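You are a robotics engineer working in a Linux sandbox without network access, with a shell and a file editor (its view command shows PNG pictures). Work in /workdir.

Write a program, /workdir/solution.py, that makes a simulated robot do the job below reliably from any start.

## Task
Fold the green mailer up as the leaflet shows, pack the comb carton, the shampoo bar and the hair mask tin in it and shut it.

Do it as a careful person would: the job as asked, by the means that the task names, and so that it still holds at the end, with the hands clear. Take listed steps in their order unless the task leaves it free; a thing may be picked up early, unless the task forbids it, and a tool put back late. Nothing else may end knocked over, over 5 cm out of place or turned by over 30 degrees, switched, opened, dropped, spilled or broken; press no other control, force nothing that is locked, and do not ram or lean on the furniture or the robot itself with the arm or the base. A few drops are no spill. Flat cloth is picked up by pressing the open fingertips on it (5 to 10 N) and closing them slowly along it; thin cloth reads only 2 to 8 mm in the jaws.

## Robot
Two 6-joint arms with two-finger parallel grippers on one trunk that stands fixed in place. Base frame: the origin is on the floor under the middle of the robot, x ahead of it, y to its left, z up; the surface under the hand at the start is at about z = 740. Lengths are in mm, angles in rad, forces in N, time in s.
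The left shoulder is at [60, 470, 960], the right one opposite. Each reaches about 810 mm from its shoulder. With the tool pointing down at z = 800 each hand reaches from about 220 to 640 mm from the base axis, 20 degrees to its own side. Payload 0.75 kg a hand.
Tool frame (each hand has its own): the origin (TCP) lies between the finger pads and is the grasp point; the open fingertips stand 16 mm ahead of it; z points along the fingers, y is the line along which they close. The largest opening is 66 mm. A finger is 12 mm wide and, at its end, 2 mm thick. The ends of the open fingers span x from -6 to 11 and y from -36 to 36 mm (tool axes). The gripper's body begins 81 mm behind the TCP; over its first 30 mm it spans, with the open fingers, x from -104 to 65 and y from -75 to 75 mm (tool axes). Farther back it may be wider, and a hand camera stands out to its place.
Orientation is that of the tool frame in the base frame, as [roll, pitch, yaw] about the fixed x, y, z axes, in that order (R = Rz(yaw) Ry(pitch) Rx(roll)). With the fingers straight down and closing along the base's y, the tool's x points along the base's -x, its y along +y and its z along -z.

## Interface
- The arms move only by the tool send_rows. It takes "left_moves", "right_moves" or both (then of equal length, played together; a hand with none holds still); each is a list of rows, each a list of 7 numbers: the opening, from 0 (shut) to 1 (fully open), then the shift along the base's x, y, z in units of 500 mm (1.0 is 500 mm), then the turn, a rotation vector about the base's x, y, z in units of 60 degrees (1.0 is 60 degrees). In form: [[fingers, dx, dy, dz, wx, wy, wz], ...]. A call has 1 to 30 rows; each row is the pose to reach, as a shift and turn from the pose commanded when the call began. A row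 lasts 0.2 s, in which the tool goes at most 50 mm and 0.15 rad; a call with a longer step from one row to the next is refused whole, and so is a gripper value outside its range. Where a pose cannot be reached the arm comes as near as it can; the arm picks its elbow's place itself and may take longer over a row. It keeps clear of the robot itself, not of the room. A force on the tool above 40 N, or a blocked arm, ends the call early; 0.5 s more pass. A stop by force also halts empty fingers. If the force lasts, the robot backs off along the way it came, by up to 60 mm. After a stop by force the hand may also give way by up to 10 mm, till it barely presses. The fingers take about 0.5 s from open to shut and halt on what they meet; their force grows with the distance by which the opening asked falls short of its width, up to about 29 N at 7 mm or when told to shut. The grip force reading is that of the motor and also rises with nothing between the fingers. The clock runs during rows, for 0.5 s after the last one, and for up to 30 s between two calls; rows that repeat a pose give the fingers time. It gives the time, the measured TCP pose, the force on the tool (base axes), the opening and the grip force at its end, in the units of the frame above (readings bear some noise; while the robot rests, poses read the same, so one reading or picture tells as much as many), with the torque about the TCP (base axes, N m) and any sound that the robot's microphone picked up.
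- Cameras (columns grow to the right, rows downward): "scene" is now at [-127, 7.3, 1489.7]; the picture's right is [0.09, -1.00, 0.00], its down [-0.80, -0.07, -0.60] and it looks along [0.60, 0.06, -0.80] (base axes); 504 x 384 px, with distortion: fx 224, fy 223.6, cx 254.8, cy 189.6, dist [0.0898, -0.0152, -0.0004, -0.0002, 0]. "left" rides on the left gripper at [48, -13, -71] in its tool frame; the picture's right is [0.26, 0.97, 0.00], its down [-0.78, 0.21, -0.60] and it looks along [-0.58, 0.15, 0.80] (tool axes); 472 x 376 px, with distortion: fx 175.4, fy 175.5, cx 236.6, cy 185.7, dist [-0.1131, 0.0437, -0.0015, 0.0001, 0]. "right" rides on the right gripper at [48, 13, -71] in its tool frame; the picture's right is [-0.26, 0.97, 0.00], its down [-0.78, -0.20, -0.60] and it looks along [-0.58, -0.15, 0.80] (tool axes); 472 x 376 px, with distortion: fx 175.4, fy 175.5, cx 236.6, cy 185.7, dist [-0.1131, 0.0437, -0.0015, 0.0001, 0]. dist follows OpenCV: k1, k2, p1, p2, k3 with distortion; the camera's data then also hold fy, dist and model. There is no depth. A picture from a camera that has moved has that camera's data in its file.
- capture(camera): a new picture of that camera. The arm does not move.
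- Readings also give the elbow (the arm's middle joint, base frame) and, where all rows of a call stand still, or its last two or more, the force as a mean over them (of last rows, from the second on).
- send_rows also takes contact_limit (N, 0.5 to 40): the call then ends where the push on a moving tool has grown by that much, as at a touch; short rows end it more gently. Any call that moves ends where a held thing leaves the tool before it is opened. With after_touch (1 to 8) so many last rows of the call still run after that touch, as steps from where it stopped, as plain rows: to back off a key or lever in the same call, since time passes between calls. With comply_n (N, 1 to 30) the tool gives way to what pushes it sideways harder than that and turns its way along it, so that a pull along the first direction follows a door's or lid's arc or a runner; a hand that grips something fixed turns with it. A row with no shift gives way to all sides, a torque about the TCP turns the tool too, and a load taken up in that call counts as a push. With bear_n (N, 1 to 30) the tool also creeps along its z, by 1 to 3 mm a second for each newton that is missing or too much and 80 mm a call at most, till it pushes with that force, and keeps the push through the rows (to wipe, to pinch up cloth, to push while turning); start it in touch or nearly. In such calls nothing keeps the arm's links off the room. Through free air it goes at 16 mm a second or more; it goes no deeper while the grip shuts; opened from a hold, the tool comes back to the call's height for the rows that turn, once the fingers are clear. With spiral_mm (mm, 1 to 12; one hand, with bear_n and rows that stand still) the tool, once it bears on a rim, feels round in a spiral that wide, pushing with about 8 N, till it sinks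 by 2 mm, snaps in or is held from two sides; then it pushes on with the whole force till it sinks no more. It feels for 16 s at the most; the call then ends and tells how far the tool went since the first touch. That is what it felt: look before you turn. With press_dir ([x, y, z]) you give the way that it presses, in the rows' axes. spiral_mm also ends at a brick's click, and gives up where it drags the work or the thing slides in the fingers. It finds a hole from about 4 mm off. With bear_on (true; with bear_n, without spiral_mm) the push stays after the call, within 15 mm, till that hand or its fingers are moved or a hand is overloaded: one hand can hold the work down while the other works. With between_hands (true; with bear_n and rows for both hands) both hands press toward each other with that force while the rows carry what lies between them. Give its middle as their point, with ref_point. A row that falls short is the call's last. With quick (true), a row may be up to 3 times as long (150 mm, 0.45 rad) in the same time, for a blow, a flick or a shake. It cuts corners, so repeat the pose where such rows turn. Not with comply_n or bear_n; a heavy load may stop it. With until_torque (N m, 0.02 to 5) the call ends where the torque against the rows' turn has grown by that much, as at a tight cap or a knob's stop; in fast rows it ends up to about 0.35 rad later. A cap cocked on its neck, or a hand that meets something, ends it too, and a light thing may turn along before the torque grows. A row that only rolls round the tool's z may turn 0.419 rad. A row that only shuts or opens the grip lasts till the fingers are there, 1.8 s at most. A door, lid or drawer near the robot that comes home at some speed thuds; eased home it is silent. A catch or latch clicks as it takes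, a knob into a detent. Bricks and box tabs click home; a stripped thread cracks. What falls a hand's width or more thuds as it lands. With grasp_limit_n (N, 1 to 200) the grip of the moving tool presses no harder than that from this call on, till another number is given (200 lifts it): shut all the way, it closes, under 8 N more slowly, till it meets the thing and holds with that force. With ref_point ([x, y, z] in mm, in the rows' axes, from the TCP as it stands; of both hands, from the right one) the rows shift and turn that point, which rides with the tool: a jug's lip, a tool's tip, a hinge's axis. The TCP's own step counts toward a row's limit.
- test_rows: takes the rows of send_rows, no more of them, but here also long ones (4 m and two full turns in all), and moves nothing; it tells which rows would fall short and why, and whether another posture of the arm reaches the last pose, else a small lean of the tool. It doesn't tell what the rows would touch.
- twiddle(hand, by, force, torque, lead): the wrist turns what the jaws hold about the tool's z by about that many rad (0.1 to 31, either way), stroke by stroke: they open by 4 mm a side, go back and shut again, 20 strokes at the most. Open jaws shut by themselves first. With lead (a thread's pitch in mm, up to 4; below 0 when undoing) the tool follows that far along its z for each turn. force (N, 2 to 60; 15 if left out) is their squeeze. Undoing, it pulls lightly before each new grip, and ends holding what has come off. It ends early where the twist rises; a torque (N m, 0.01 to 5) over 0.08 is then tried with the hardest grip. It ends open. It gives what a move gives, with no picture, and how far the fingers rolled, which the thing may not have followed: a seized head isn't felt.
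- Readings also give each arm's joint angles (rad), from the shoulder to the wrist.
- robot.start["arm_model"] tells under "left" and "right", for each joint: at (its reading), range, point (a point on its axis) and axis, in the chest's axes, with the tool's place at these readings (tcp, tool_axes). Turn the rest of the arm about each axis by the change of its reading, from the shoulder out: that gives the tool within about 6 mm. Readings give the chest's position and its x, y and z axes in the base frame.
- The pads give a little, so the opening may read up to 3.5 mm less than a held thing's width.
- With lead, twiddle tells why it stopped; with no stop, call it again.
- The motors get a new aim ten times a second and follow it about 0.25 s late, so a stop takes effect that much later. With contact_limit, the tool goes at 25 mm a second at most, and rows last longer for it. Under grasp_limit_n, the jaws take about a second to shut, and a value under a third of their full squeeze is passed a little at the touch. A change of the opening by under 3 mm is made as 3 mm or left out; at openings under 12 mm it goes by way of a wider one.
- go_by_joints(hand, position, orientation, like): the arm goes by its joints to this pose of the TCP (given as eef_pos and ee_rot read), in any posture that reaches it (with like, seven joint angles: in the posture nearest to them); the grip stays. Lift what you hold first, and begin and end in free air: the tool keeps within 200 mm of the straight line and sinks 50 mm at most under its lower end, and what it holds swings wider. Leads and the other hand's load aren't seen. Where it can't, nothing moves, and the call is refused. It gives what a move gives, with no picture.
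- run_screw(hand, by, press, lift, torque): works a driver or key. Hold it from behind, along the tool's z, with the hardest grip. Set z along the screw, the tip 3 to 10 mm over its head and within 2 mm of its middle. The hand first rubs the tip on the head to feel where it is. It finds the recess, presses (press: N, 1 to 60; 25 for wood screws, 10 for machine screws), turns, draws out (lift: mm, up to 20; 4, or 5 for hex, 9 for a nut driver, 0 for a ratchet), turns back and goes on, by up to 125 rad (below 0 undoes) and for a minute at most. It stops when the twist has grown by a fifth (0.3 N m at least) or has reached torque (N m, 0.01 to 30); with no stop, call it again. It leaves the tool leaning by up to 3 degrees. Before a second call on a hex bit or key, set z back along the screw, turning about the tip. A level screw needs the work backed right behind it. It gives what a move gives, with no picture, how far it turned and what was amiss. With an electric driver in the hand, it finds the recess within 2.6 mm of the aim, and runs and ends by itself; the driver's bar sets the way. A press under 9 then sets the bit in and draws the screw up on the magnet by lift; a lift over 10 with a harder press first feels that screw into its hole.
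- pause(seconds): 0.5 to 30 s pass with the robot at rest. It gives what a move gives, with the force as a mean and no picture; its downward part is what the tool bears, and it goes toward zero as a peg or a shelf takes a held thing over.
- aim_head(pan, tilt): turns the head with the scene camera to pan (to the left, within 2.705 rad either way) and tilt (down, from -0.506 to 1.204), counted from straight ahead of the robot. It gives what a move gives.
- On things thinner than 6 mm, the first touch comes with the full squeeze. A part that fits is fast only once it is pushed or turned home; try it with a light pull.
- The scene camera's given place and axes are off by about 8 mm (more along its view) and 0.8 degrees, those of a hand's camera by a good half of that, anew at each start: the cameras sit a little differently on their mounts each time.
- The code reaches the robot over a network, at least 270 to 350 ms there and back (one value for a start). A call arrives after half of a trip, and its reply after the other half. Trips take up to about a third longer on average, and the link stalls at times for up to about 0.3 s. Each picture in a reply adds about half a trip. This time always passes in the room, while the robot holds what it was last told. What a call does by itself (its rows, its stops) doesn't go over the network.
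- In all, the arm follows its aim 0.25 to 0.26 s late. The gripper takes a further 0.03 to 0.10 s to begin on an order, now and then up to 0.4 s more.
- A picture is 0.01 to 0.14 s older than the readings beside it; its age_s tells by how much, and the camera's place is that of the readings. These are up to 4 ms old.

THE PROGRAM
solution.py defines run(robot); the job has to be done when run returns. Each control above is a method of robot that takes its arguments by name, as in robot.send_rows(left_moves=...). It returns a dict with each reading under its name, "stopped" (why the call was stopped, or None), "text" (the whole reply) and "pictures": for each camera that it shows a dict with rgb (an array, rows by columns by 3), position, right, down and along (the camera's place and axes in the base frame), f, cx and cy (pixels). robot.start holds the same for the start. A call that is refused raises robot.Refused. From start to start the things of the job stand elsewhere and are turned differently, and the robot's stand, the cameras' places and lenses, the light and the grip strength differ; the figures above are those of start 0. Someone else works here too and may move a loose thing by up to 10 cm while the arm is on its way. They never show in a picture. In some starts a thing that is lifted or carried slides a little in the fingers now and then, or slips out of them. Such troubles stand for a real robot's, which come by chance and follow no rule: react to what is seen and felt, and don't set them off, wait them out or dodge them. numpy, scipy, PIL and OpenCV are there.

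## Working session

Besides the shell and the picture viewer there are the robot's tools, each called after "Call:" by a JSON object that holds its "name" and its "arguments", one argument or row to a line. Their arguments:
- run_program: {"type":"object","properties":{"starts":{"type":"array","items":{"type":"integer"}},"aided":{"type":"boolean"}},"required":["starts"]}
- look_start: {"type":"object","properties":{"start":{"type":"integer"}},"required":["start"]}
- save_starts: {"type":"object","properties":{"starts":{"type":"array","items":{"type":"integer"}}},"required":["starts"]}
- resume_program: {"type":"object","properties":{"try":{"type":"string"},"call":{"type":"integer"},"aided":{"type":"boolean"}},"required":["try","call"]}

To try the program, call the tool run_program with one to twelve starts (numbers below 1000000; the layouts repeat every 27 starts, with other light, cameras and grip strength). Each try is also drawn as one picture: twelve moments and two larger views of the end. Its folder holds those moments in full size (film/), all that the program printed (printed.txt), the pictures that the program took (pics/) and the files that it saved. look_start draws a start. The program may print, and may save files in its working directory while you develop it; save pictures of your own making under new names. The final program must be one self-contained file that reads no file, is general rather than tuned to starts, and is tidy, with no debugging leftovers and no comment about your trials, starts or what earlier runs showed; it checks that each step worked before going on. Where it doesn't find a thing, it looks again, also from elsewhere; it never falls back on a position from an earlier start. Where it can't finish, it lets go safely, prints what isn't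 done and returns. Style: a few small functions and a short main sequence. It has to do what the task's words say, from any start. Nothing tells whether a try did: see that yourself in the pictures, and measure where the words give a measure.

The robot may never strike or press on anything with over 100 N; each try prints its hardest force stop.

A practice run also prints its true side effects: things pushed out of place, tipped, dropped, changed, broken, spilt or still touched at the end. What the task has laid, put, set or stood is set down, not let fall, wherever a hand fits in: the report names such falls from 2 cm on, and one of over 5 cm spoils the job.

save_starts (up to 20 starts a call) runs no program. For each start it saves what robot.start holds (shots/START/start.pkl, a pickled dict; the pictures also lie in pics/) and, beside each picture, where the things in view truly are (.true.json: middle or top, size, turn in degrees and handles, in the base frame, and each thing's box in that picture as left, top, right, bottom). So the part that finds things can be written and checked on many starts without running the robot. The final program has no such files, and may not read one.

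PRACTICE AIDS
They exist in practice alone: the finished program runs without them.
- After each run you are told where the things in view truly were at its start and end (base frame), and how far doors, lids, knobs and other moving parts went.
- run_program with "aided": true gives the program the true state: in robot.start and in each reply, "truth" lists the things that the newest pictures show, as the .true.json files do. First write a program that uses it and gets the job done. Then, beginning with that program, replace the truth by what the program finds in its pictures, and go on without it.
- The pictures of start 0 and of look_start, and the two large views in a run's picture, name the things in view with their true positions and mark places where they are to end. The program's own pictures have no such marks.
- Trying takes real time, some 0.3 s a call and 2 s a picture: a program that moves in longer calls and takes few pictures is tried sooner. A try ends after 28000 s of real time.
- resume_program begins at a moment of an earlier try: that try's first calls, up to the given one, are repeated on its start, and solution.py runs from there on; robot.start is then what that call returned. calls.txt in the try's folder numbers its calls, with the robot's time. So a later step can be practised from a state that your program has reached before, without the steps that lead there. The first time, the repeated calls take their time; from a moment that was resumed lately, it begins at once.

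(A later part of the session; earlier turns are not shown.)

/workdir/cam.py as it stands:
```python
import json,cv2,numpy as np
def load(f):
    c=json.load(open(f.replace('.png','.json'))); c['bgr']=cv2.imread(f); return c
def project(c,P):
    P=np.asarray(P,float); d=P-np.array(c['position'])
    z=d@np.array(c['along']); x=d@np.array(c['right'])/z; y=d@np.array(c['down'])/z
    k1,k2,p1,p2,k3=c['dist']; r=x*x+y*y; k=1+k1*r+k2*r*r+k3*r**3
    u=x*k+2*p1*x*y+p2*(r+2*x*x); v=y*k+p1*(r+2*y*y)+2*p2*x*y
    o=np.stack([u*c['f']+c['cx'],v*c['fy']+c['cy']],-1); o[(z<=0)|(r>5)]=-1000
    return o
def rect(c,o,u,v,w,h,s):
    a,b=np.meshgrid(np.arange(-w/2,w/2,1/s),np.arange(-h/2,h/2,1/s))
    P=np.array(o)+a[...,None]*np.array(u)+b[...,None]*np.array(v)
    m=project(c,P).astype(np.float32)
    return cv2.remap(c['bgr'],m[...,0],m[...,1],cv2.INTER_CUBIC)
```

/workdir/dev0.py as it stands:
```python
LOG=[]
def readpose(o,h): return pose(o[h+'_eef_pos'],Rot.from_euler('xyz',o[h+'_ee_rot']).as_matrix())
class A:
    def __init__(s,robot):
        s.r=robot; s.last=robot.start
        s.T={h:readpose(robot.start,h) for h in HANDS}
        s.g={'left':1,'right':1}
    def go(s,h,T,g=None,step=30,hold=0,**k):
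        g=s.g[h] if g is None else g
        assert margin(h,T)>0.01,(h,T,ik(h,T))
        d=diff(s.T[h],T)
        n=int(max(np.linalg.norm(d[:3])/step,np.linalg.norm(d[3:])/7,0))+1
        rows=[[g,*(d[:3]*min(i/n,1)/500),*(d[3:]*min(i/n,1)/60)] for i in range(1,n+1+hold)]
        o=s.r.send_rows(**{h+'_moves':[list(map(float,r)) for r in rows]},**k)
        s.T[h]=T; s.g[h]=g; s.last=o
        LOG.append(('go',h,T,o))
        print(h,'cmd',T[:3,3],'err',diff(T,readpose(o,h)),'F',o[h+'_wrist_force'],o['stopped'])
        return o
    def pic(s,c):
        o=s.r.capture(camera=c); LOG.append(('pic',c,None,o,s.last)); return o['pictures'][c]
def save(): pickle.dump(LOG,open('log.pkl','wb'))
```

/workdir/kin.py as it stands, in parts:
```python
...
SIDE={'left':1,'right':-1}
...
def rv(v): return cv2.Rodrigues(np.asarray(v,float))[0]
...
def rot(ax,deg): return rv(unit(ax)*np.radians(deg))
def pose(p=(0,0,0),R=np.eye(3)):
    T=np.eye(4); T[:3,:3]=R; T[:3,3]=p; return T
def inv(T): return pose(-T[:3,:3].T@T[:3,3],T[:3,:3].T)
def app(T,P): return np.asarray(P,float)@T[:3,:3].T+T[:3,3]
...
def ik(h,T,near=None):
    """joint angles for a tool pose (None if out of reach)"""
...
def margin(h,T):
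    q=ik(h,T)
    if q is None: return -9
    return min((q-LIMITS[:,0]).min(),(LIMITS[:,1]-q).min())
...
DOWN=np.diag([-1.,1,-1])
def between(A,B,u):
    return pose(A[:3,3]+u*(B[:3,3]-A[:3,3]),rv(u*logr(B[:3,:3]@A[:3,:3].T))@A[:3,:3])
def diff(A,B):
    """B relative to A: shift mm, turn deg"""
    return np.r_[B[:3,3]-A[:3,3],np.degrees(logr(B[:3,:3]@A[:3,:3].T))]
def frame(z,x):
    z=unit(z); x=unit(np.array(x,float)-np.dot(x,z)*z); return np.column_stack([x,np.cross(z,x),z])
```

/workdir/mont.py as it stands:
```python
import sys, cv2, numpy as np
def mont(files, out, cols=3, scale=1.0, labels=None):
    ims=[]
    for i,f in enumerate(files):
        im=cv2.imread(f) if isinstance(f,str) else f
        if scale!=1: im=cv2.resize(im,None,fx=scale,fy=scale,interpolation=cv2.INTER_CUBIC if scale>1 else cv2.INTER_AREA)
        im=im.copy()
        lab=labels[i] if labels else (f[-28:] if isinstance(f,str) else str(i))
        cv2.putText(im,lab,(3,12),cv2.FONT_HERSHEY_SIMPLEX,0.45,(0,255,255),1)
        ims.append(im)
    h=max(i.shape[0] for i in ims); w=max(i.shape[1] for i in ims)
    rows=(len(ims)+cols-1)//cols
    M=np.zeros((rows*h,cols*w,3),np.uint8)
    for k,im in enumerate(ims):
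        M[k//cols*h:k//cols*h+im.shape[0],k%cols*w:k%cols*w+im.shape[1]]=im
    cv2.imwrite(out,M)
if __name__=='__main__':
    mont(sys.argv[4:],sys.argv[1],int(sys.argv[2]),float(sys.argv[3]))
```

Call:
{"name": "run_program", "arguments": {
  "starts": [0],
  "aided": true
}}

```text
start 0: the program ran to its end; ended at 68 s after 40 calls; force stops 0; side effects: order box is still touched; picture: runs/005_start0/film.png
truly, at the start (base frame, mm): green mailer middle [324.0, -136.0, 741.0], turned -124.0 degrees; comb carton middle [554.0, 147.0, 748.0], turned 94.0 degrees; green mailer inside top [327.0, -138.0, 743.0], turned -124.0 degrees; shampoo bar middle [281.0, 210.0, 750.0], turned -85.0 degrees; hair mask tin middle [388.0, 187.0, 749.0], turned 57.0 degrees; green mailer front wall middle [246.0, -82.0, 741.0], turned to 0.0 degrees (shut 90.0, open 0.0); green mailer back wall middle [402.0, -189.0, 741.0], turned to -0.0 degrees (shut 90.0, open 0.0); green mailer left outer wall middle [397.0, -29.0, 741.0], turned to -0.0 degrees (shut 90.0, open 0.0); green mailer right outer wall middle [251.0, -242.0, 741.0], turned to -0.0 degrees (shut 90.0, open 0.0); green mailer left front ear middle [313.0, 13.0, 741.0], turned to -0.0 degrees (shut 90.0, open 0.0); green mailer left back ear middle [466.0, -92.0, 741.0], turned to 0.0 degrees (shut 90.0, open 0.0); green mailer right front ear middle [181.0, -179.0, 741.0], turned to -0.0 degrees (shut 90.0, open 0.0); green mailer left wall top middle [419.0, 3.0, 741.0], turned to 0.0 degrees (shut 90.0, open 0.0); green mailer right back ear middle [335.0, -284.0, 741.0], turned to 0.0 degrees (shut 90.0, open 0.0); green mailer right wall top middle [229.0, -274.0, 741.0],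 turned to 0.0 degrees (shut 90.0, open 0.0); green mailer lid middle [478.0, -242.0, 741.0], turned to -0.0 degrees (shut 90.0, open 0.0)
truly, at the end (base frame, mm): green mailer middle [324.0, -135.0, 741.0], turned -124.0 degrees; comb carton middle [554.0, 147.0, 748.0], turned 94.0 degrees; green mailer inside top [327.0, -137.0, 743.0], turned -124.0 degrees; shampoo bar middle [281.0, 210.0, 750.0], turned -85.0 degrees; hair mask tin middle [388.0, 187.0, 749.0], turned 57.0 degrees; green mailer front wall middle [246.0, -82.0, 742.0], turned to 0.0 degrees (shut 90.0, open 0.0); green mailer back wall middle [402.0, -189.0, 742.0], turned to 0.0 degrees (shut 90.0, open 0.0); green mailer left outer wall middle [397.0, -29.0, 742.0], turned to 0.0 degrees (shut 90.0, open 0.0); green mailer right outer wall middle [251.0, -241.0, 742.0], turned to 0.0 degrees (shut 90.0, open 0.0); green mailer left front ear middle [313.0, 14.0, 742.0], turned to 0.0 degrees (shut 90.0, open 0.0); green mailer left back ear middle [467.0, -92.0, 742.0], turned to 0.0 degrees (shut 90.0, open 0.0); green mailer right front ear middle [181.0, -178.0, 742.0], turned to 0.0 degrees (shut 90.0, open 0.0); green mailer right back ear middle [335.0, -284.0, 742.0], turned to 0.0 degrees (shut 90.0, open 0.0); green mailer left wall top middle [419.0, 3.0, 742.0], turned to -0.0 degrees (shut 90.0, open 0.0); green mailer right wall top middle [229.0, -273.0, 742.0], turned to -0.0 degrees (shut 90.0, open 0.0); green mailer lid middle [478.0, -241.0, 741.0], turned to -0.0 degrees (shut 90.0, open 0.0)
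truly, parts that move: green mailer front wall turns from 90 (shut) to 0 (open) degrees: 0 at the start, 0 to 0 on the way, 0 at the end; green mailer back wall turns from 90 (shut) to 0 (open) degrees: -0 at the start, -0 to -0 on the way, 0 at the end; green mailer left outer wall turns from 90 (shut) to 0 (open) degrees: -0 at the start, -0 to -0 on the way, 0 at the end; green mailer right outer wall turns from 90 (shut) to 0 (open) degrees: -0 at the start, -0 to -0 on the way, 0 at the end; green mailer left front ear turns from 90 (shut) to 0 (open) degrees: -0 at the start, -0 to -0 on the way, 0 at the end; green mailer left back ear turns from 90 (shut) to 0 (open) degrees: 0 at the start, 0 to 0 on the way, 0 at the end; green mailer right front ear turns from 90 (shut) to 0 (open) degrees: -0 at the start, -0 to -0 on the way, 0 at the end; green mailer left wall top turns from 90 (shut) to 0 (open) degrees: 0 at the start, 0 to 0 on the way, -0 at the end
as much as was asked; the commanded pose now lies on the row's line, as far along as the tool got
t: 66.4
left_eef_pos: [347.0, 400.9, 1004.2]
left_ee_rot: [-3.133, 0.009, 3.138]
left_wrist_force: [5.4, -2.0, 2.2]
left_ft_torque: [0.17, 0.33, -0.01]
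left_finger_gap: 65.9
left_finger_force: 0.1
left_joint angles: [0.23, -0.195, 0.0, 1.976, 0.007, 1.353, 0.225]
left_elbow: [60.1, 470.0, 1266.0]
right_eef_pos: [329.9, -130.5, 756.7]
right_ee_rot: [3.133, 0.01, -3.138]
right_wrist_force: [1.3, 2.3, 0.0]
right_ft_torque: [0.19, -0.11, 0.0]
right_finger_gap: 0.0
right_finger_force: 23.3
right_joint angles: [0.901, 0.614, 0.0, 1.754, -0.002, 0.761, 0.897]
right_elbow: [198.0, -296.0, 1171.0]
right joints allow a turn about the tool's z of: [2.094, -3.84]
chest position: [-0.2, 0.0, 960.0]
chest axes: [[1.0, 0.0, 0.0001], [0.0, 1.0, 0.0], [-0.0001, 0.0, 1.0]]
head pan, tilt: [0.093, 0.927]
stopped in row 2 (right hand): the force on the tool changed by as much as was asked; the commanded pose now lies on the row's line, as far along as the tool got dict_keys(['stopped', 'text', 't', 'left_eef_pos', 'left_ee_rot', 'left_wrist_force', 'left_ft_torque', 'left_finger_gap', 'left_finger_force', 'left_joint angles', 'left_elbow', 'right_eef_pos', 'right_ee_rot', 'right_wrist_force', 'right_ft_torque', 'right_finger_gap', 'right_finger_force', 'right_joint angles', 'right_elbow', "right joints allow a turn about the tool's z of", 'chest position', 'chest axes', 'head pan, tilt', 'stopped in row 2 (right hand)', 'truth', 'pictures'])
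right cmd [ 330. -130.  730.] err [-0.1 -0.5 26.7  0.5 -0.6  0.2] F [3.0, 3.8, -0.2] None
t: 68.1
left_eef_pos: [346.9, 401.0, 1004.0]
left_ee_rot: [-3.133, 0.009, 3.138]
left_wrist_force: [5.4, -2.7, 3.1]
left_mean force: [4.97, -2.13, 3.63]
left_ft_torque: [0.17, 0.31, 0.04]
left_finger_gap: 65.9
left_finger_force: 0.2
left_joint angles: [0.23, -0.195, 0.0, 1.976, 0.007, 1.353, 0.225]
left_elbow: [60.1, 470.0, 1266.0]
right_eef_pos: [329.9, -130.5, 756.7]
right_ee_rot: [3.133, 0.01, -3.138]
right_wrist_force: [3.0, 3.8, -0.2]
right_mean force: [1.98, 2.72, -0.05]
right_ft_torque: [-0.05, 0.1, -0.02]
right_finger_gap: 0.0
right_finger_force: 22.5
right_joint angles: [0.901, 0.614, 0.0, 1.754, -0.002, 0.761, 0.897]
right_elbow: [197.9, -296.9, 1171.0]
right joints allow a turn about the tool's z of: [2.094, -3.84]
chest position: [-0.1, 0.0, 960.0]
chest axes: [[1.0, 0.0, 0.0], [0.0, 1.0, 0.0], [0.0, 0.0, 1.0]]
head pan, tilt: [0.093, 0.927]
```

```bash
cd /workdir; ls runs/005_start0; grep cmd runs/005_start0/printed.txt; python3 mont.py v/a.png 4 1 $(ls runs/005_start0/pics/*_left.png | tail -7) $(ls runs/005_start0/pics/*_right.png | tail -1)
```

```text
calls.txt
film
film.png
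log.pkl
pics
printed.txt
solution.py
left cmd [ 350.  400. 1000.] err [ 0.1 -1.2  0.8  0.   0.7 -0.1] F [12.0, -2.9, 3.4] None
right cmd [257.7 -91.3 871. ] err [ 3.  -1.6  7.1  0.8  0.2 -0.3] F [1.3, 2.3, 5.5] None
right cmd [347.    5.3 871. ] err [-3.6 -2.   1.1  0.2  0.5  0. ] F [-13.2, -19.8, -2.1] None
right cmd [ 201.6 -210.2  871. ] err [-1.7 -2.6  0.1 -0.5  0.9 -0. ] F [7.1, 10.3, -3.4] None
right cmd [ 317.6 -288.5  871. ] err [-5.  -1.8  4.1  0.6  0.5  0.1] F [-9.9, -5.2, -0.7] None
right cmd [446.2 -97.8 871. ] err [-2.5 -2.1  0.7  0.6  0.9 -0.1] F [-16.2, -15.7, -0.5] None
right cmd [ 473.2 -236.7  871. ] err [ -4.8  -1.5 -13.5  -0.3   2.4  -0.1] F [16.3, 9.0, -3.0] None
right cmd [ 497.7 -325.5  871. ] err [ -5.2   0.6 -10.8   0.2   2.5  -0. ] F [16.9, 5.8, -2.7] None
left cmd [330.  80. 890.] err [-1.3  3.9  0.1 -0.   1.1 -0.2] F [-9.3, 7.2, 3.4] None
right cmd [330. -60. 960.] err [ 0.1 -2.6  3.4  0.3 -0.1 -0.1] F [-10.0, -15.7, -4.7] None
right cmd [330. -60. 960.] err [-0.7 -1.3  2.9  0.7  0.6 -0.1] F [-2.5, -5.4, 0.7] None
right cmd [330. -60. 960.] err [-2.  -2.6  1.6 -0.1  1.5 -0.2] F [-10.9, -15.8, -5.4] None
right cmd [330. -60. 960.] err [-0.6 -2.9  2.  -1.   1.7 -0.2] F [-4.1, -7.0, -0.7] None
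right cmd [330. -60. 960.] err [ 0.  -2.9  2.7 -1.9  1.1 -0.5] F [-6.4, -12.3, -1.2] None
right cmd [330. -60. 960.] err [-1.3 -0.6 -3.7 -0.7  1.8  0.4] F [6.6, 10.1, 4.0] None
right cmd [330. -60. 960.] err [  0.3  -1.5 -10.   -1.    0.6  -0. ] F [2.1, 1.8, -3.4] None
left cmd [ 350.  400. 1000.] err [-3.9 -0.3  3.1 -0.6 -0.4 -0.4] F [-10.2, 2.5, -5.9] None
right cmd [ 330. -130.  780.] err [-1.2 -0.1  7.7  0.4 -0.5  0.2] F [1.0, 2.7, 4.2] None
right cmd [ 330. -130.  730.] err [-0.1 -0.5 26.7  0.5 -0.6  0.2] F [1.3, 2.3, 0.0] stopped in row 2 (right hand): the force on the tool changed by as much as was asked; the commanded pose now lies on the row's line, as far along as the tool got
right cmd [ 330. -130.  730.] err [-0.1 -0.5 26.7  0.5 -0.6  0.2] F [3.0, 3.8, -0.2] None
```

View /workdir/v/a.png

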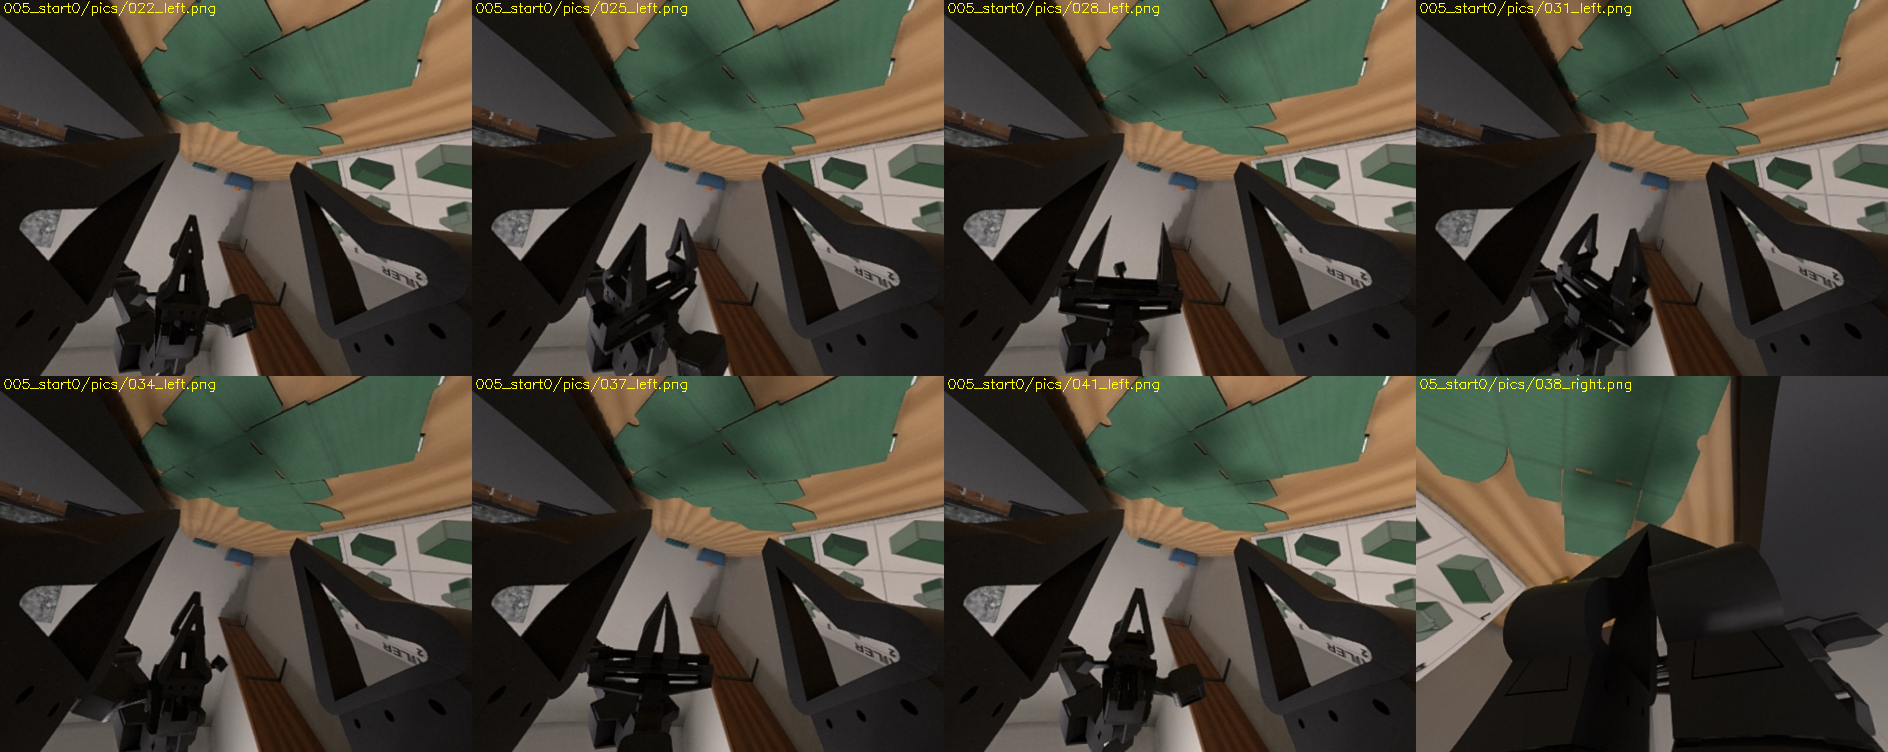

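```bash
cd /workdir; python3 - <<'E'
from cam import *; from mont import mont
import glob
fs=sorted(glob.glob('runs/005_start0/pics/*_left.png'))[-7:]
ims=[]
for f in [fs[0],fs[2],fs[5],fs[6]]:
    im=rect(load(f),[330,-60,1030],[1,0,0],[0,0,-1],240,200,3.2)
    im=(255*(im/255.)**.5).astype(np.uint8)
    for k in range(0,240,20): cv2.line(im,(int(k*3.2),0),(int(k*3.2),8),(0,0,255)); cv2.line(im,(0,int(k*3.2)),(8,int(k*3.2)),(0,0,255))
    ims.append(im)
mont(ims,'v/a.png',2)
fs=sorted(glob.glob('runs/005_start0/pics/*_right.png'))[1:8]
a=np.radians(-124)
ims=[rect(load(f),np.array([324,-136,743])+90*np.array([-np.sin(a),np.cos(a),0]),[np.cos(a),np.sin(a),0],[np.sin(a),-np.cos(a),0],540,500,1) for f in fs]
mont(ims,'v/b.png',4)
E
```

```text
(no output)
```

View /workdir/v/a.png

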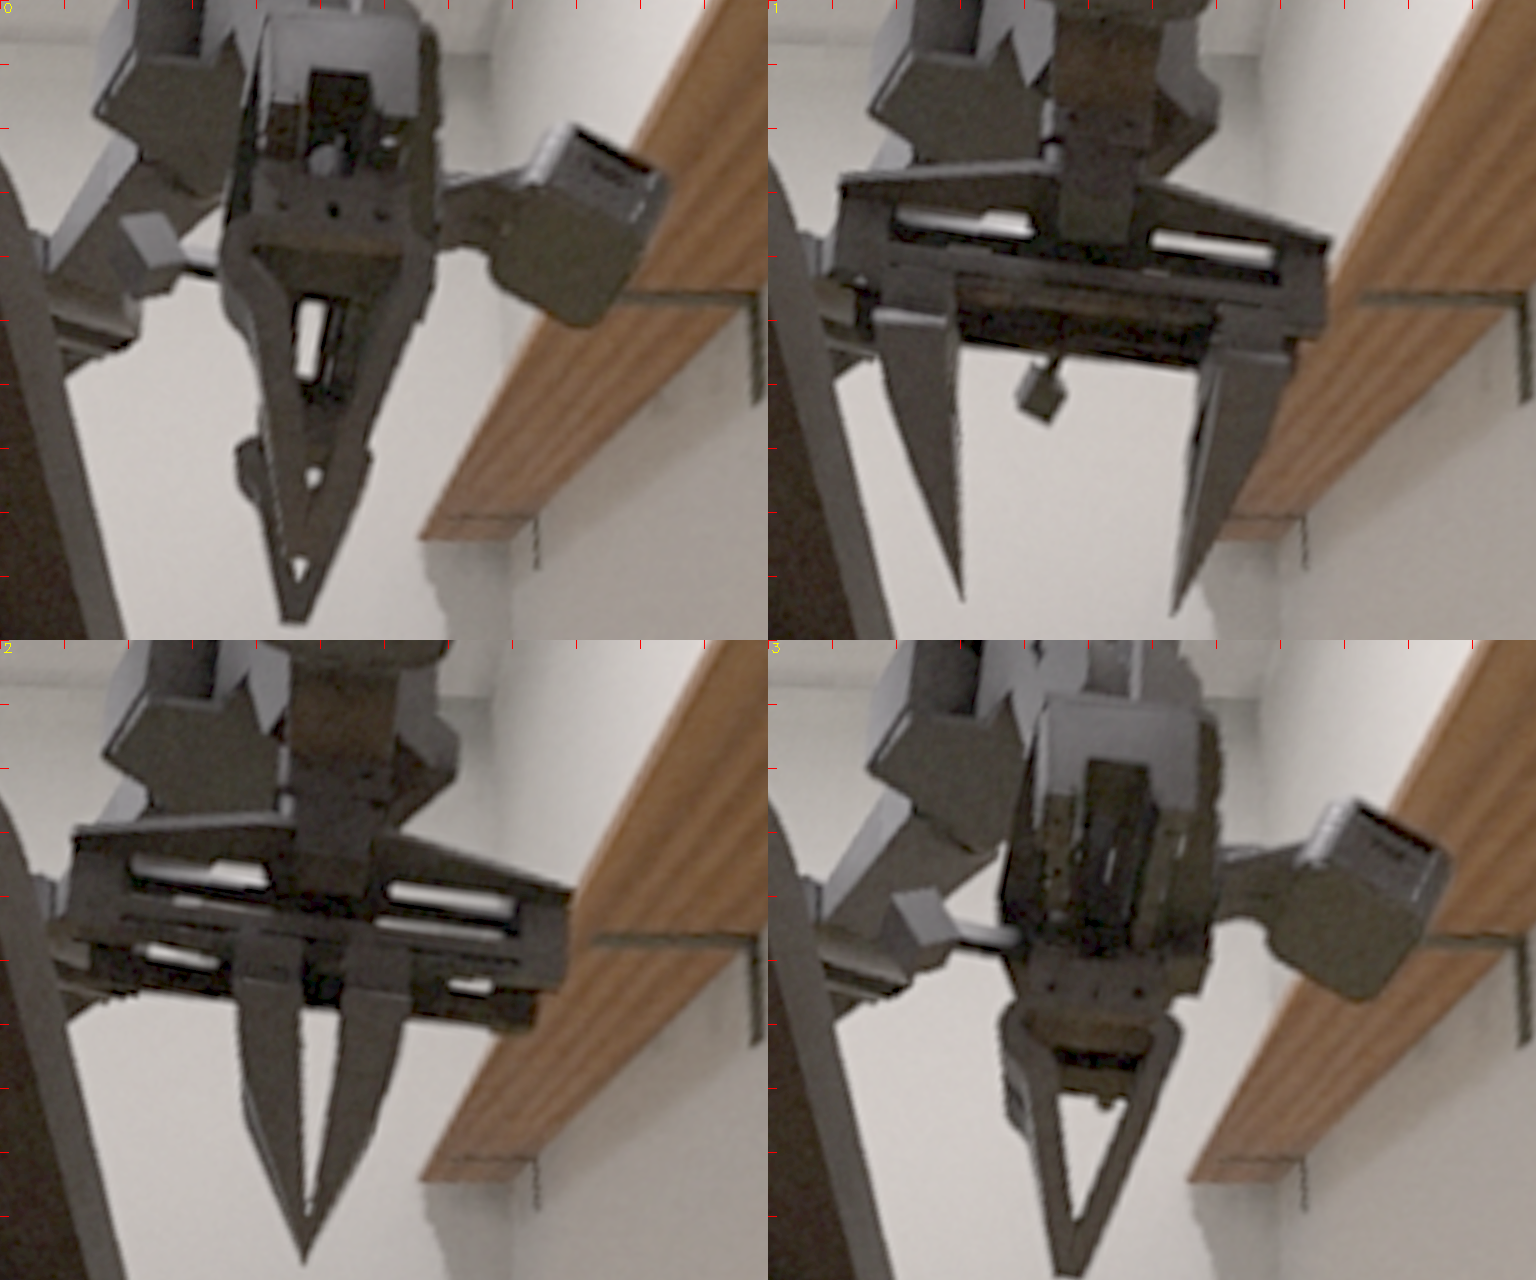

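View /workdir/v/b.png

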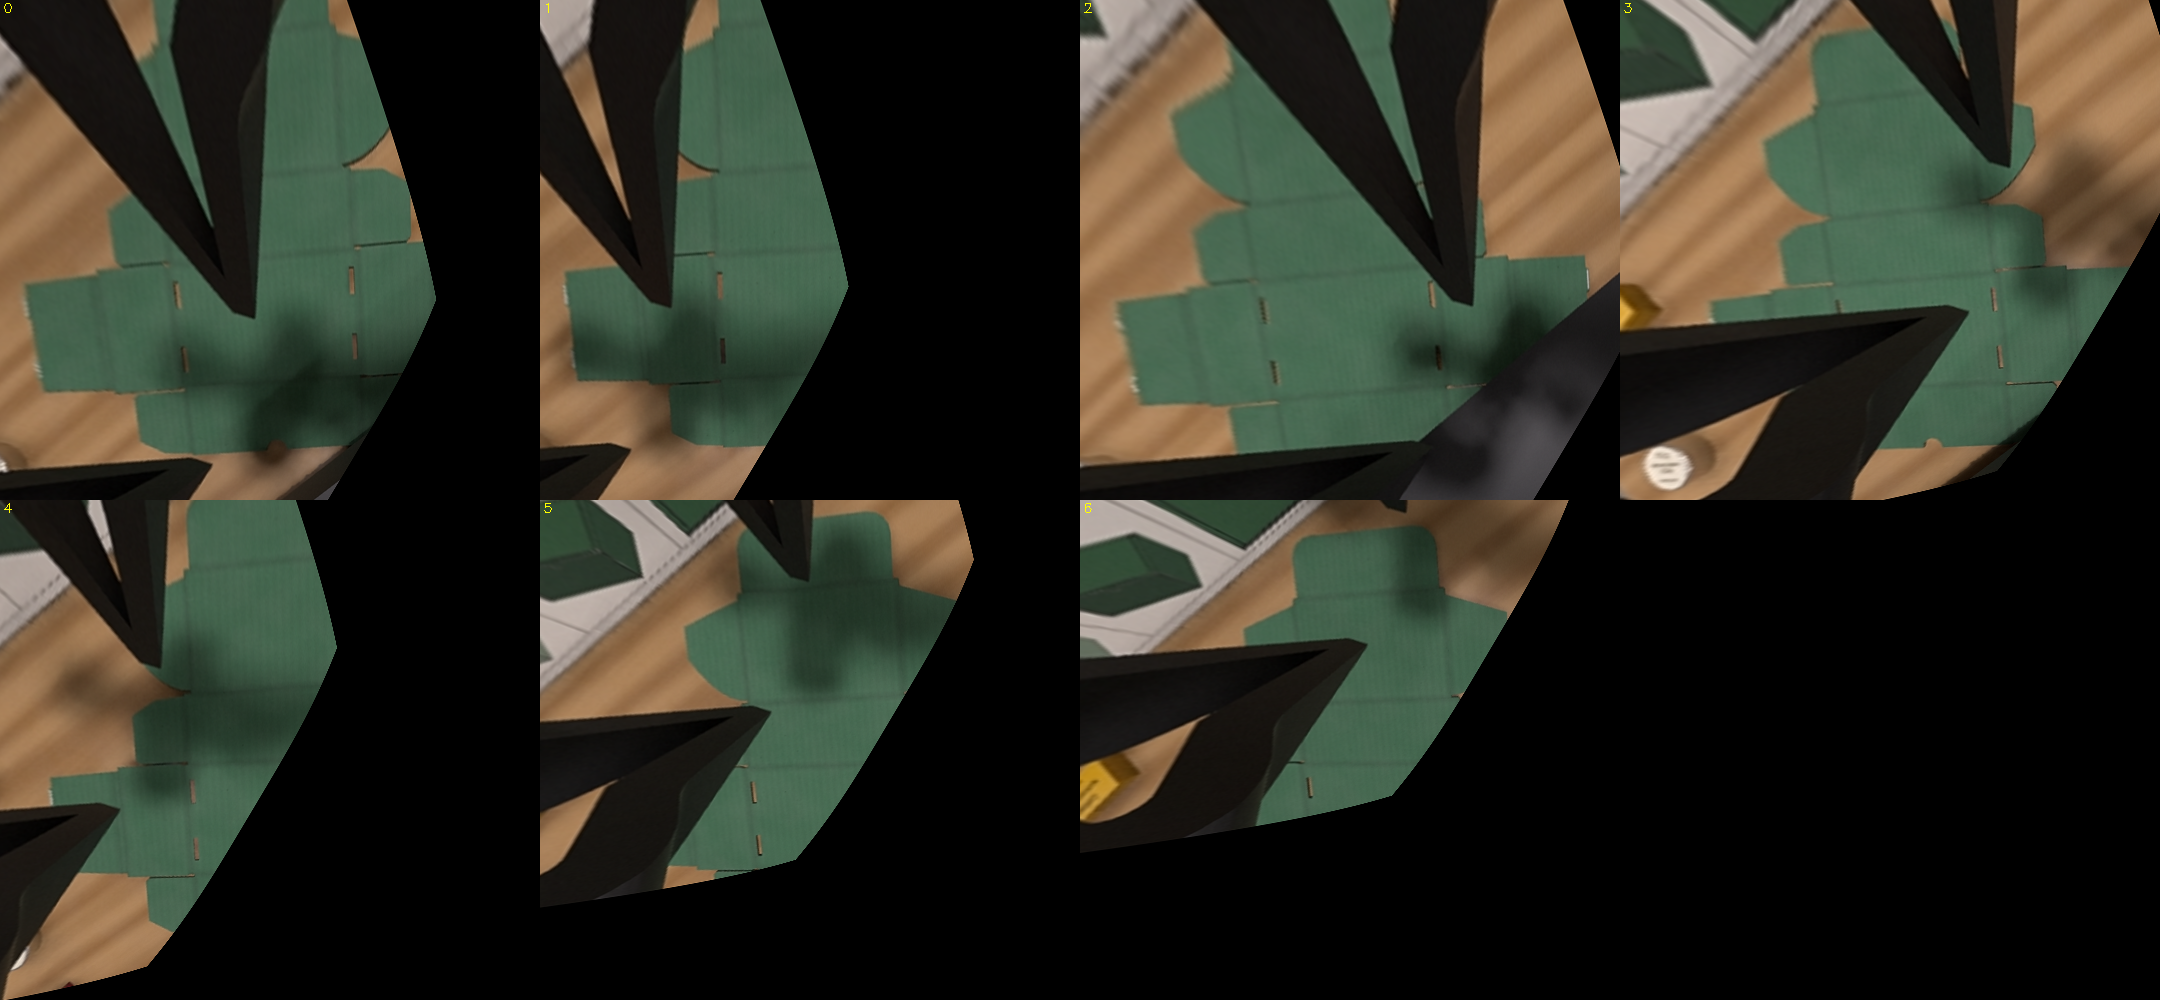

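```bash
cd /workdir; cat > tpl0.py <<'E'
from kin import *; from cam import *; from mont import mont
import glob
from scipy.ndimage import map_coordinates
half=[(9,-130),(90,-130),(118,-128),(143,-112),(143,-62),None,(143,-59),(171,-59),(171,-55),(241,-55),(241,55),(171,55),(171,59),(143,59),None,(143,62),(143,112),(118,128),(92,129),None,(84,131),(105,138),(122,158),(135,190),(136,215),(82,238),(82,245),(76,245),(76,290),(70,302),(58,308),(0,308)]
def samples(half,step=3):
    P=[];N=[]
    for a,b in zip(half,half[1:]):
        if a is None or b is None: continue
        a,b=np.array(a,float),np.array(b,float); L=np.linalg.norm(b-a); n=max(int(L/step),1); d=(b-a)/L
        for u in (np.arange(n)+.5)/n:
            for s in(1,-1):
                p=a+u*(b-a); P.append([p[0]*s,p[1],3]); N.append([d[1]*s,-d[0],0])
    return np.array(P),np.array(N)
def campose(c): 
    R=np.array([c['right'],c['down'],c['along']]).T; u,_,v=np.linalg.svd(R); return pose(c['position'],u@v)
def withpose(c,T):
    d=dict(c); d['position']=T[:3,3]; d['right'],d['down'],d['along']=T[:3,:3].T; return d
def green(c):
    im=cv2.GaussianBlur(c['bgr'].astype(np.float32),(0,0),.6)
    return (im[...,1]-im[...,2])/(im[...,1]+im[...,2]+25),im[...,1]
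def fit(c,T,P,N,reaches=(25,15,10,6,4,3,3)):
    g,lum=green(c)
    for reach in reaches:
        d=withpose(c,T); uv=project(d,P); n=project(d,P+N*.5)-uv; t=project(d,P+np.cross(N,Z)*.5)-uv
        t/=np.linalg.norm(t,axis=1,keepdims=True)+1e-9; n-=t*np.sum(n*t,1,keepdims=True); n/=np.linalg.norm(n,axis=1,keepdims=True)+1e-9
        s=np.arange(-reach-2,reach+2.01,.5); Q=uv[:,None]+s[None,:,None]*n[:,None]
        G=map_coordinates(g,[Q[...,1],Q[...,0]],order=1,cval=np.nan)
        ins,out=G[:,:-8],G[:,8:]
        sc=np.where((ins>.1)&(out<-.06),G[:,3:-5]-G[:,5:-3],0); sc=np.nan_to_num(sc)
        k=sc.argmax(1); ok=sc.max(1)>.03; w=sc*(abs(np.arange(sc.shape[1])-k[:,None])<=2)
        off=(w*s[4:-4]).sum(1)/(w.sum(1)+1e-9); tgt=uv+off[:,None]*n
        for it in range(3):
            f=lambda T:np.sum((project(withpose(c,T),P[ok])-tgt[ok])*n[ok],1)
            r=f(T); J=np.column_stack([(f(T@pose(e[:3],rv(e[3:]/200)))-r) for e in np.eye(6)*.1])/.1
            w=1/(1+(r/(reach/5))**2)
            dx=-np.linalg.solve(J.T@(J*w[:,None])+np.eye(6)*.01,J.T@(w*r)); T=T@pose(dx[:3],rv(dx[3:]/200))
    return T,ok,r
if __name__=='__main__':
    P,N=samples(half)
    B=pose([324,-135.6,740],rot(Z,-124.4))
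    fs=sorted(glob.glob('runs/005_start0/pics/*_right.png'))[:8]
    ims=[];Ts=[]
    for f in fs:
        c=load(f); T0=inv(B)@campose(c); T,ok,r=fit(c,T0,P,N); print(ok.sum(),np.median(abs(r)),diff(T0,T))
        im=rect(withpose(c,T),[0,90,3],X,-Y,540,500,3); Ts.append(T)
        ims.append(im)
    pickle.dump((fs,Ts),open('tpl.pkl','wb'))
    A=np.array(ims).astype(float); A=np.concatenate([A,A[:,:,::-1]]); w=(A[...,1]>45)*1.
    M=((A*w[...,None]).sum(0)/(w.sum(0)[...,None]+1e-6)).astype(np.uint8)
    for p in P: cv2.circle(M,(int((p[0]+270)*3),int((250+90-p[1])*3)),1,(0,0,255),-1)
    cv2.imwrite('v/a.png',M[:,700:])
E
python3 tpl0.py
```

```text
413 0.26275913906424586 [ 4.1  1.3 12.8 -5.7  2.3 -1.9]
313 0.4745590094514867 [ 0.1 -4.8  7.8 -5.   1.4 -4.2]
185 0.2935214097905612 [ 7.8 -0.2 10.7 -5.9  2.3 -2.6]
281 0.26817551271473883 [-0.5 -5.5  7.3 -4.7  1.4 -4.8]
297 0.27928256430138365 [-3.1 -1.8  5.9 -4.   2.7 -4.9]
192 0.22416271814570227 [ 5.1  3.1  7.5 -5.6  2.9 -2.9]
139 0.2469861552828635 [-2.8 -4.5  1.9 -2.8  2.7 -4.4]
135 0.244463064887101 [-3.7 -6.1  4.4 -1.8  2.8 -4.5]
```

View /workdir/v/a.png

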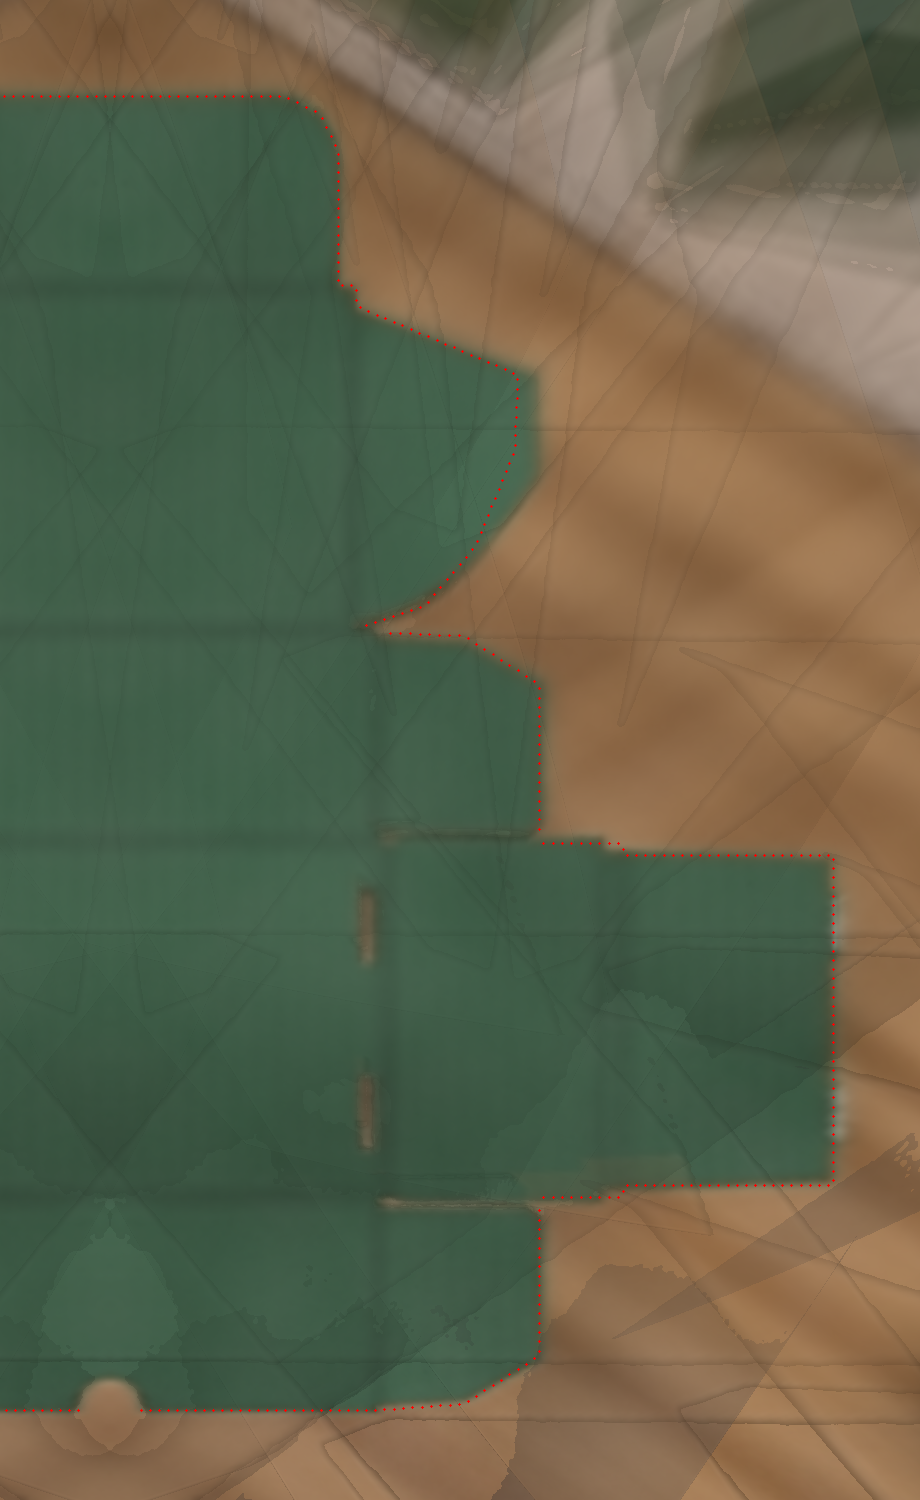

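```bash
cd /workdir; cat > e2.py <<'E'
CAM={'left':pose([48,-13,-71],frame([-0.58,0.15,0.80],[0.26,0.97,0])),'right':pose([48,13,-71],frame([-0.58,-0.15,0.80],[-0.26,0.97,0]))}
BODY=np.array([[0,y,16] for y in(-36,36)]+[[x,y,z] for x in(-104,65) for y in(-75,75) for z in(-81,-130)])
def okpose(h,T):
    q=ik(h,T)
    if q is None or margin(h,T)<.05 or q[4]<.25: return False
    P=app(T,BODY)
    return P[:,2].min()>785 and P[:,0].max()<640 and not ((P[:,0]<200)&(P[:,2]<870)).any()
def run(robot):
  try:
    a=A(robot); rng=np.random.default_rng(1)
    m=[t for t in robot.start['truth'] if t['name']=='green mailer'][0]
    B=pose(m['centre'],rot(Z,m['yaw'])); LOG.append(('start',None,None,robot.start))
    for h,o in(('right','left'),('left','right')):
        a.go(o,pose([300,450*SIDE[o],1050],DOWN))
        for i in range(32):
            while 1:
                t=rng.normal(size=2)*.42
                T=pose(app(B,[0,30,0])+rng.uniform([-150,-150,50],[150,250,260]),rv([*t,0])@rot(Z,rng.uniform(-180,180))@DOWN)
                if not okpose(h,T): continue
                C=T@CAM[h]; d=C[:3,:3]@[0,-.4,1]
                if d[2]>-.6: continue
                w=app(inv(B),C[:3,3]+d*(742-C[2,3])/d[2])
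                if np.hypot(w[0],w[1]-30)>90 or np.linalg.norm(diff(a.T[h],T)[3:])>110: continue
                path=[between(a.T[h],T,u) for u in np.linspace(0,1,20)]
                if all(okpose(h,P) for P in path) and abs(np.diff([ik(h,P) for P in path],axis=0)).max()<.3: break
            a.go(h,T,hold=4); a.pic(h)
        a.go(h,pose([300,200*SIDE[h],1050],a.T[h][:3,:3]) if 0 else a.T[h])
        robot.go_by_joints(hand=h,position=[300,300*SIDE[h],1050],orientation=[np.pi,0,np.pi]); a.T[h]=pose([300,300*SIDE[h],1050],DOWN)
  finally: save(); print('\n'*3000)
E
cat kin.py dev0.py e2.py > solution.py
```

```text
(no output)
```

Call:
{"name": "run_program", "arguments": {
  "starts": [0,9],
  "aided": true
}}

```text
start 0: the program ran to its end; ended at 257 s after 134 calls; force stops 0; side effects: none; picture: runs/006_start0/film.png
truly, at the start (base frame, mm): green mailer middle [324.0, -136.0, 741.0], turned -124.0 degrees; comb carton middle [554.0, 147.0, 748.0], turned 94.0 degrees; green mailer inside top [327.0, -138.0, 743.0], turned -124.0 degrees; shampoo bar middle [281.0, 210.0, 750.0], turned -85.0 degrees; hair mask tin middle [388.0, 187.0, 749.0], turned 57.0 degrees; green mailer front wall middle [246.0, -82.0, 741.0], turned to 0.0 degrees (shut 90.0, open 0.0); green mailer back wall middle [402.0, -189.0, 741.0], turned to -0.0 degrees (shut 90.0, open 0.0); green mailer left outer wall middle [397.0, -29.0, 741.0], turned to -0.0 degrees (shut 90.0, open 0.0); green mailer right outer wall middle [251.0, -242.0, 741.0], turned to -0.0 degrees (shut 90.0, open 0.0); green mailer left front ear middle [313.0, 13.0, 741.0], turned to -0.0 degrees (shut 90.0, open 0.0); green mailer left back ear middle [466.0, -92.0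, 741.0], turned to 0.0 degrees (shut 90.0, open 0.0); green mailer right front ear middle [181.0, -179.0, 741.0], turned to -0.0 degrees (shut 90.0, open 0.0); green mailer left wall top middle [419.0, 3.0, 741.0], turned to 0.0 degrees (shut 90.0, open 0.0); green mailer right back ear middle [335.0, -284.0, 741.0], turned to 0.0 degrees (shut 90.0, open 0.0); green mailer right wall top middle [229.0, -274.0, 741.0], turned to 0.0 degrees (shut 90.0, open 0.0); green mailer lid middle [478.0, -242.0, 741.0], turned to -0.0 degrees (shut 90.0, open 0.0)
truly, at the end (base frame, mm): green mailer middle [324.0, -136.0, 741.0], turned -124.0 degrees; comb carton middle [554.0, 147.0, 748.0], turned 94.0 degrees; green mailer inside top [327.0, -138.0, 743.0], turned -124.0 degrees; shampoo bar middle [281.0, 210.0, 750.0], turned -85.0 degrees; hair mask tin middle [388.0, 187.0, 749.0], turned 57.0 degrees; green mailer right lid wing middle [417.0, -331.0, 741.0], turned to 0.0 degrees (shut 90.0, open 0.0); green mailer right back ear middle [335.0, -284.0, 741.0], turned to 0.0 degrees (shut 90.0, open 0.0); green mailer right inner wall middle [207.0, -305.0, 741.0], turned to 0.0 degrees (shut 90.0, open 0.0); green mailer right wall top middle [229.0, -274.0, 741.0], turned to 0.0 degrees (shut 90.0, open 0.0); green mailer right outer wall middle [251.0, -242.0, 741.0], turned to -0.0 degrees (shut 90.0, open 0.0); green mailer lid middle [478.0, -242.0, 741.0], turned to -0.0 degrees (shut 90.0, open 0.0); green mailer left front ear middle [313.0, 13.0, 741.0], turned to -0.0 degrees (shut 90.0, open 0.0); green mailer back wall middle [402.0, -189.0, 741.0], turned to -0.0 degrees (shut 90.0, open 0.0); green mailer left inner wall middle [440.0, 34.0, 741.0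], turned to 0.0 degrees (shut 90.0, open 0.0); green mailer right front ear middle [181.0, -179.0, 741.0], turned to -0.0 degrees (shut 90.0, open 0.0); green mailer tuck flap middle [552.0, -292.0, 741.0], turned to -0.0 degrees (shut 90.0, open 0.0)
truly, parts that move: green mailer front wall turns from 90 (shut) to 0 (open) degrees: 0 at the start, 0 to 0 on the way, 0 at the end; green mailer back wall turns from 90 (shut) to 0 (open) degrees: -0 at the start, -0 to -0 on the way, -0 at the end; green mailer left outer wall turns from 90 (shut) to 0 (open) degrees: -0 at the start, -0 to -0 on the way, -0 at the end; green mailer right outer wall turns from 90 (shut) to 0 (open) degrees: -0 at the start, -0 to -0 on the way, -0 at the end; green mailer left front ear turns from 90 (shut) to 0 (open) degrees: -0 at the start, -0 to -0 on the way, -0 at the end; green mailer left back ear turns from 90 (shut) to 0 (open) degrees: 0 at the start, 0 to 0 on the way, 0 at the end; green mailer right front ear turns from 90 (shut) to 0 (open) degrees: -0 at the start, -0 to -0 on the way, -0 at the end; green mailer left wall top turns from 90 (shut) to 0 (open) degrees: 0 at the start, 0 to 0 on the way, 0 at the end

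start 9: the program ran to its end; ended at 262 s after 134 calls; force stops 0; side effects: none; picture: runs/006_start9/film.png
truly, at the start (base frame, mm): green mailer middle [345.0, -78.0, 741.0], turned -98.0 degrees; comb carton middle [568.0, 249.0, 748.0], turned 157.0 degrees; green mailer inside top [349.0, -79.0, 743.0], turned -98.0 degrees; shampoo bar middle [431.0, 246.0, 750.0], turned 174.0 degrees; hair mask tin middle [485.0, 117.0, 749.0], turned -18.0 degrees; green mailer left inner wall middle [374.0, 126.0, 741.0], turned to 0.0 degrees (shut 90.0, open 0.0); green mailer front wall middle [252.0, -65.0, 741.0], turned to 0.0 degrees (shut 90.0, open 0.0); green mailer back wall middle [439.0, -91.0, 741.0], turned to -0.0 degrees (shut 90.0, open 0.0); green mailer right outer wall middle [327.0, -206.0, 741.0], turned to -0.0 degrees (shut 90.0, open 0.0); green mailer left wall top middle [368.0, 88.0, 741.0], turned to 0.0 degrees (shut 90.0, open 0.0); green mailer right front ear middle [237.0, -180.0, 741.0], turned to -0.0 degrees (shut 90.0, open 0.0); green mailer right back ear middle [421.0, -206.0, 741.0], turned to 0.0 degrees (shut 90.0, open 0.0); green mailer right wall top middle [322.0, -244.0, 741.0], turned to 0.0 degrees (shut 90.0, open 0.0); green mailer left outer wall middle [363.0, 50.0, 741.0], turned to -0.0 degrees (shut 90.0, open 0.0); green mailer left front ear middle [269.0, 50.0, 741.0], turned to -0.0 degrees (shut 90.0, open 0.0); green mailer left back ear middle [453.0, 24.0, 741.0], turned to 0.0 degrees (shut 90.0, open 0.0)
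truly, at the end (base frame, mm): green mailer middle [345.0, -78.0, 741.0], turned -98.0 degrees; comb carton middle [568.0, 249.0, 748.0], turned 157.0 degrees; green mailer inside top [349.0, -79.0, 743.0], turned -98.0 degrees; shampoo bar middle [431.0, 246.0, 750.0], turned 174.0 degrees; hair mask tin middle [485.0, 117.0, 749.0], turned -18.0 degrees; green mailer right inner wall middle [316.0, -282.0, 741.0], turned to 0.0 degrees (shut 90.0, open 0.0); green mailer left inner wall middle [374.0, 126.0, 741.0], turned to 0.0 degrees (shut 90.0, open 0.0); green mailer right wall top middle [322.0, -244.0, 741.0], turned to 0.0 degrees (shut 90.0, open 0.0); green mailer left wall top middle [368.0, 88.0, 741.0], turned to 0.0 degrees (shut 90.0, open 0.0); green mailer right outer wall middle [327.0, -206.0, 741.0], turned to -0.0 degrees (shut 90.0, open 0.0); green mailer left front ear middle [269.0, 50.0, 741.0], turned to -0.0 degrees (shut 90.0, open 0.0); green mailer left outer wall middle [363.0, 50.0, 741.0], turned to -0.0 degrees (shut 90.0, open 0.0); green mailer right back ear middle [421.0, -206.0, 741.0], turned to 0.0 degrees (shut 90.0, open 0.0); green mailer right front ear middle [237.0, -180.0, 741.0], turned to -0.0 degrees (shut 90.0, open 0.0); green mailer left back ear middle [453.0, 24.0, 741.0], turned to 0.0 degrees (shut 90.0, open 0.0); green mailer right lid wing middle [516.0, -212.0, 741.0], turned to 0.0 degrees (shut 90.0, open 0.0)
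truly, parts that move: green mailer left inner wall turns from 90 (shut) to 0 (open) degrees: 0 at the start, 0 to 0 on the way, 0 at the end; green mailer front wall turns from 90 (shut) to 0 (open) degrees: 0 at the start, 0 to 0 on the way, 0 at the end; green mailer back wall turns from 90 (shut) to 0 (open) degrees: -0 at the start, -0 to -0 on the way, -0 at the end; green mailer right outer wall turns from 90 (shut) to 0 (open) degrees: -0 at the start, -0 to -0 on the way, -0 at the end; green mailer left wall top turns from 90 (shut) to 0 (open) degrees: 0 at the start, 0 to 0 on the way, 0 at the end; green mailer right front ear turns from 90 (shut) to 0 (open) degrees: -0 at the start, -0 to -0 on the way, -0 at the end; green mailer right back ear turns from 90 (shut) to 0 (open) degrees: 0 at the start, 0 to 0 on the way, 0 at the end; green mailer right wall top turns from 90 (shut) to 0 (open) degrees: 0 at the start, 0 to 0 on the way, 0 at the end
```

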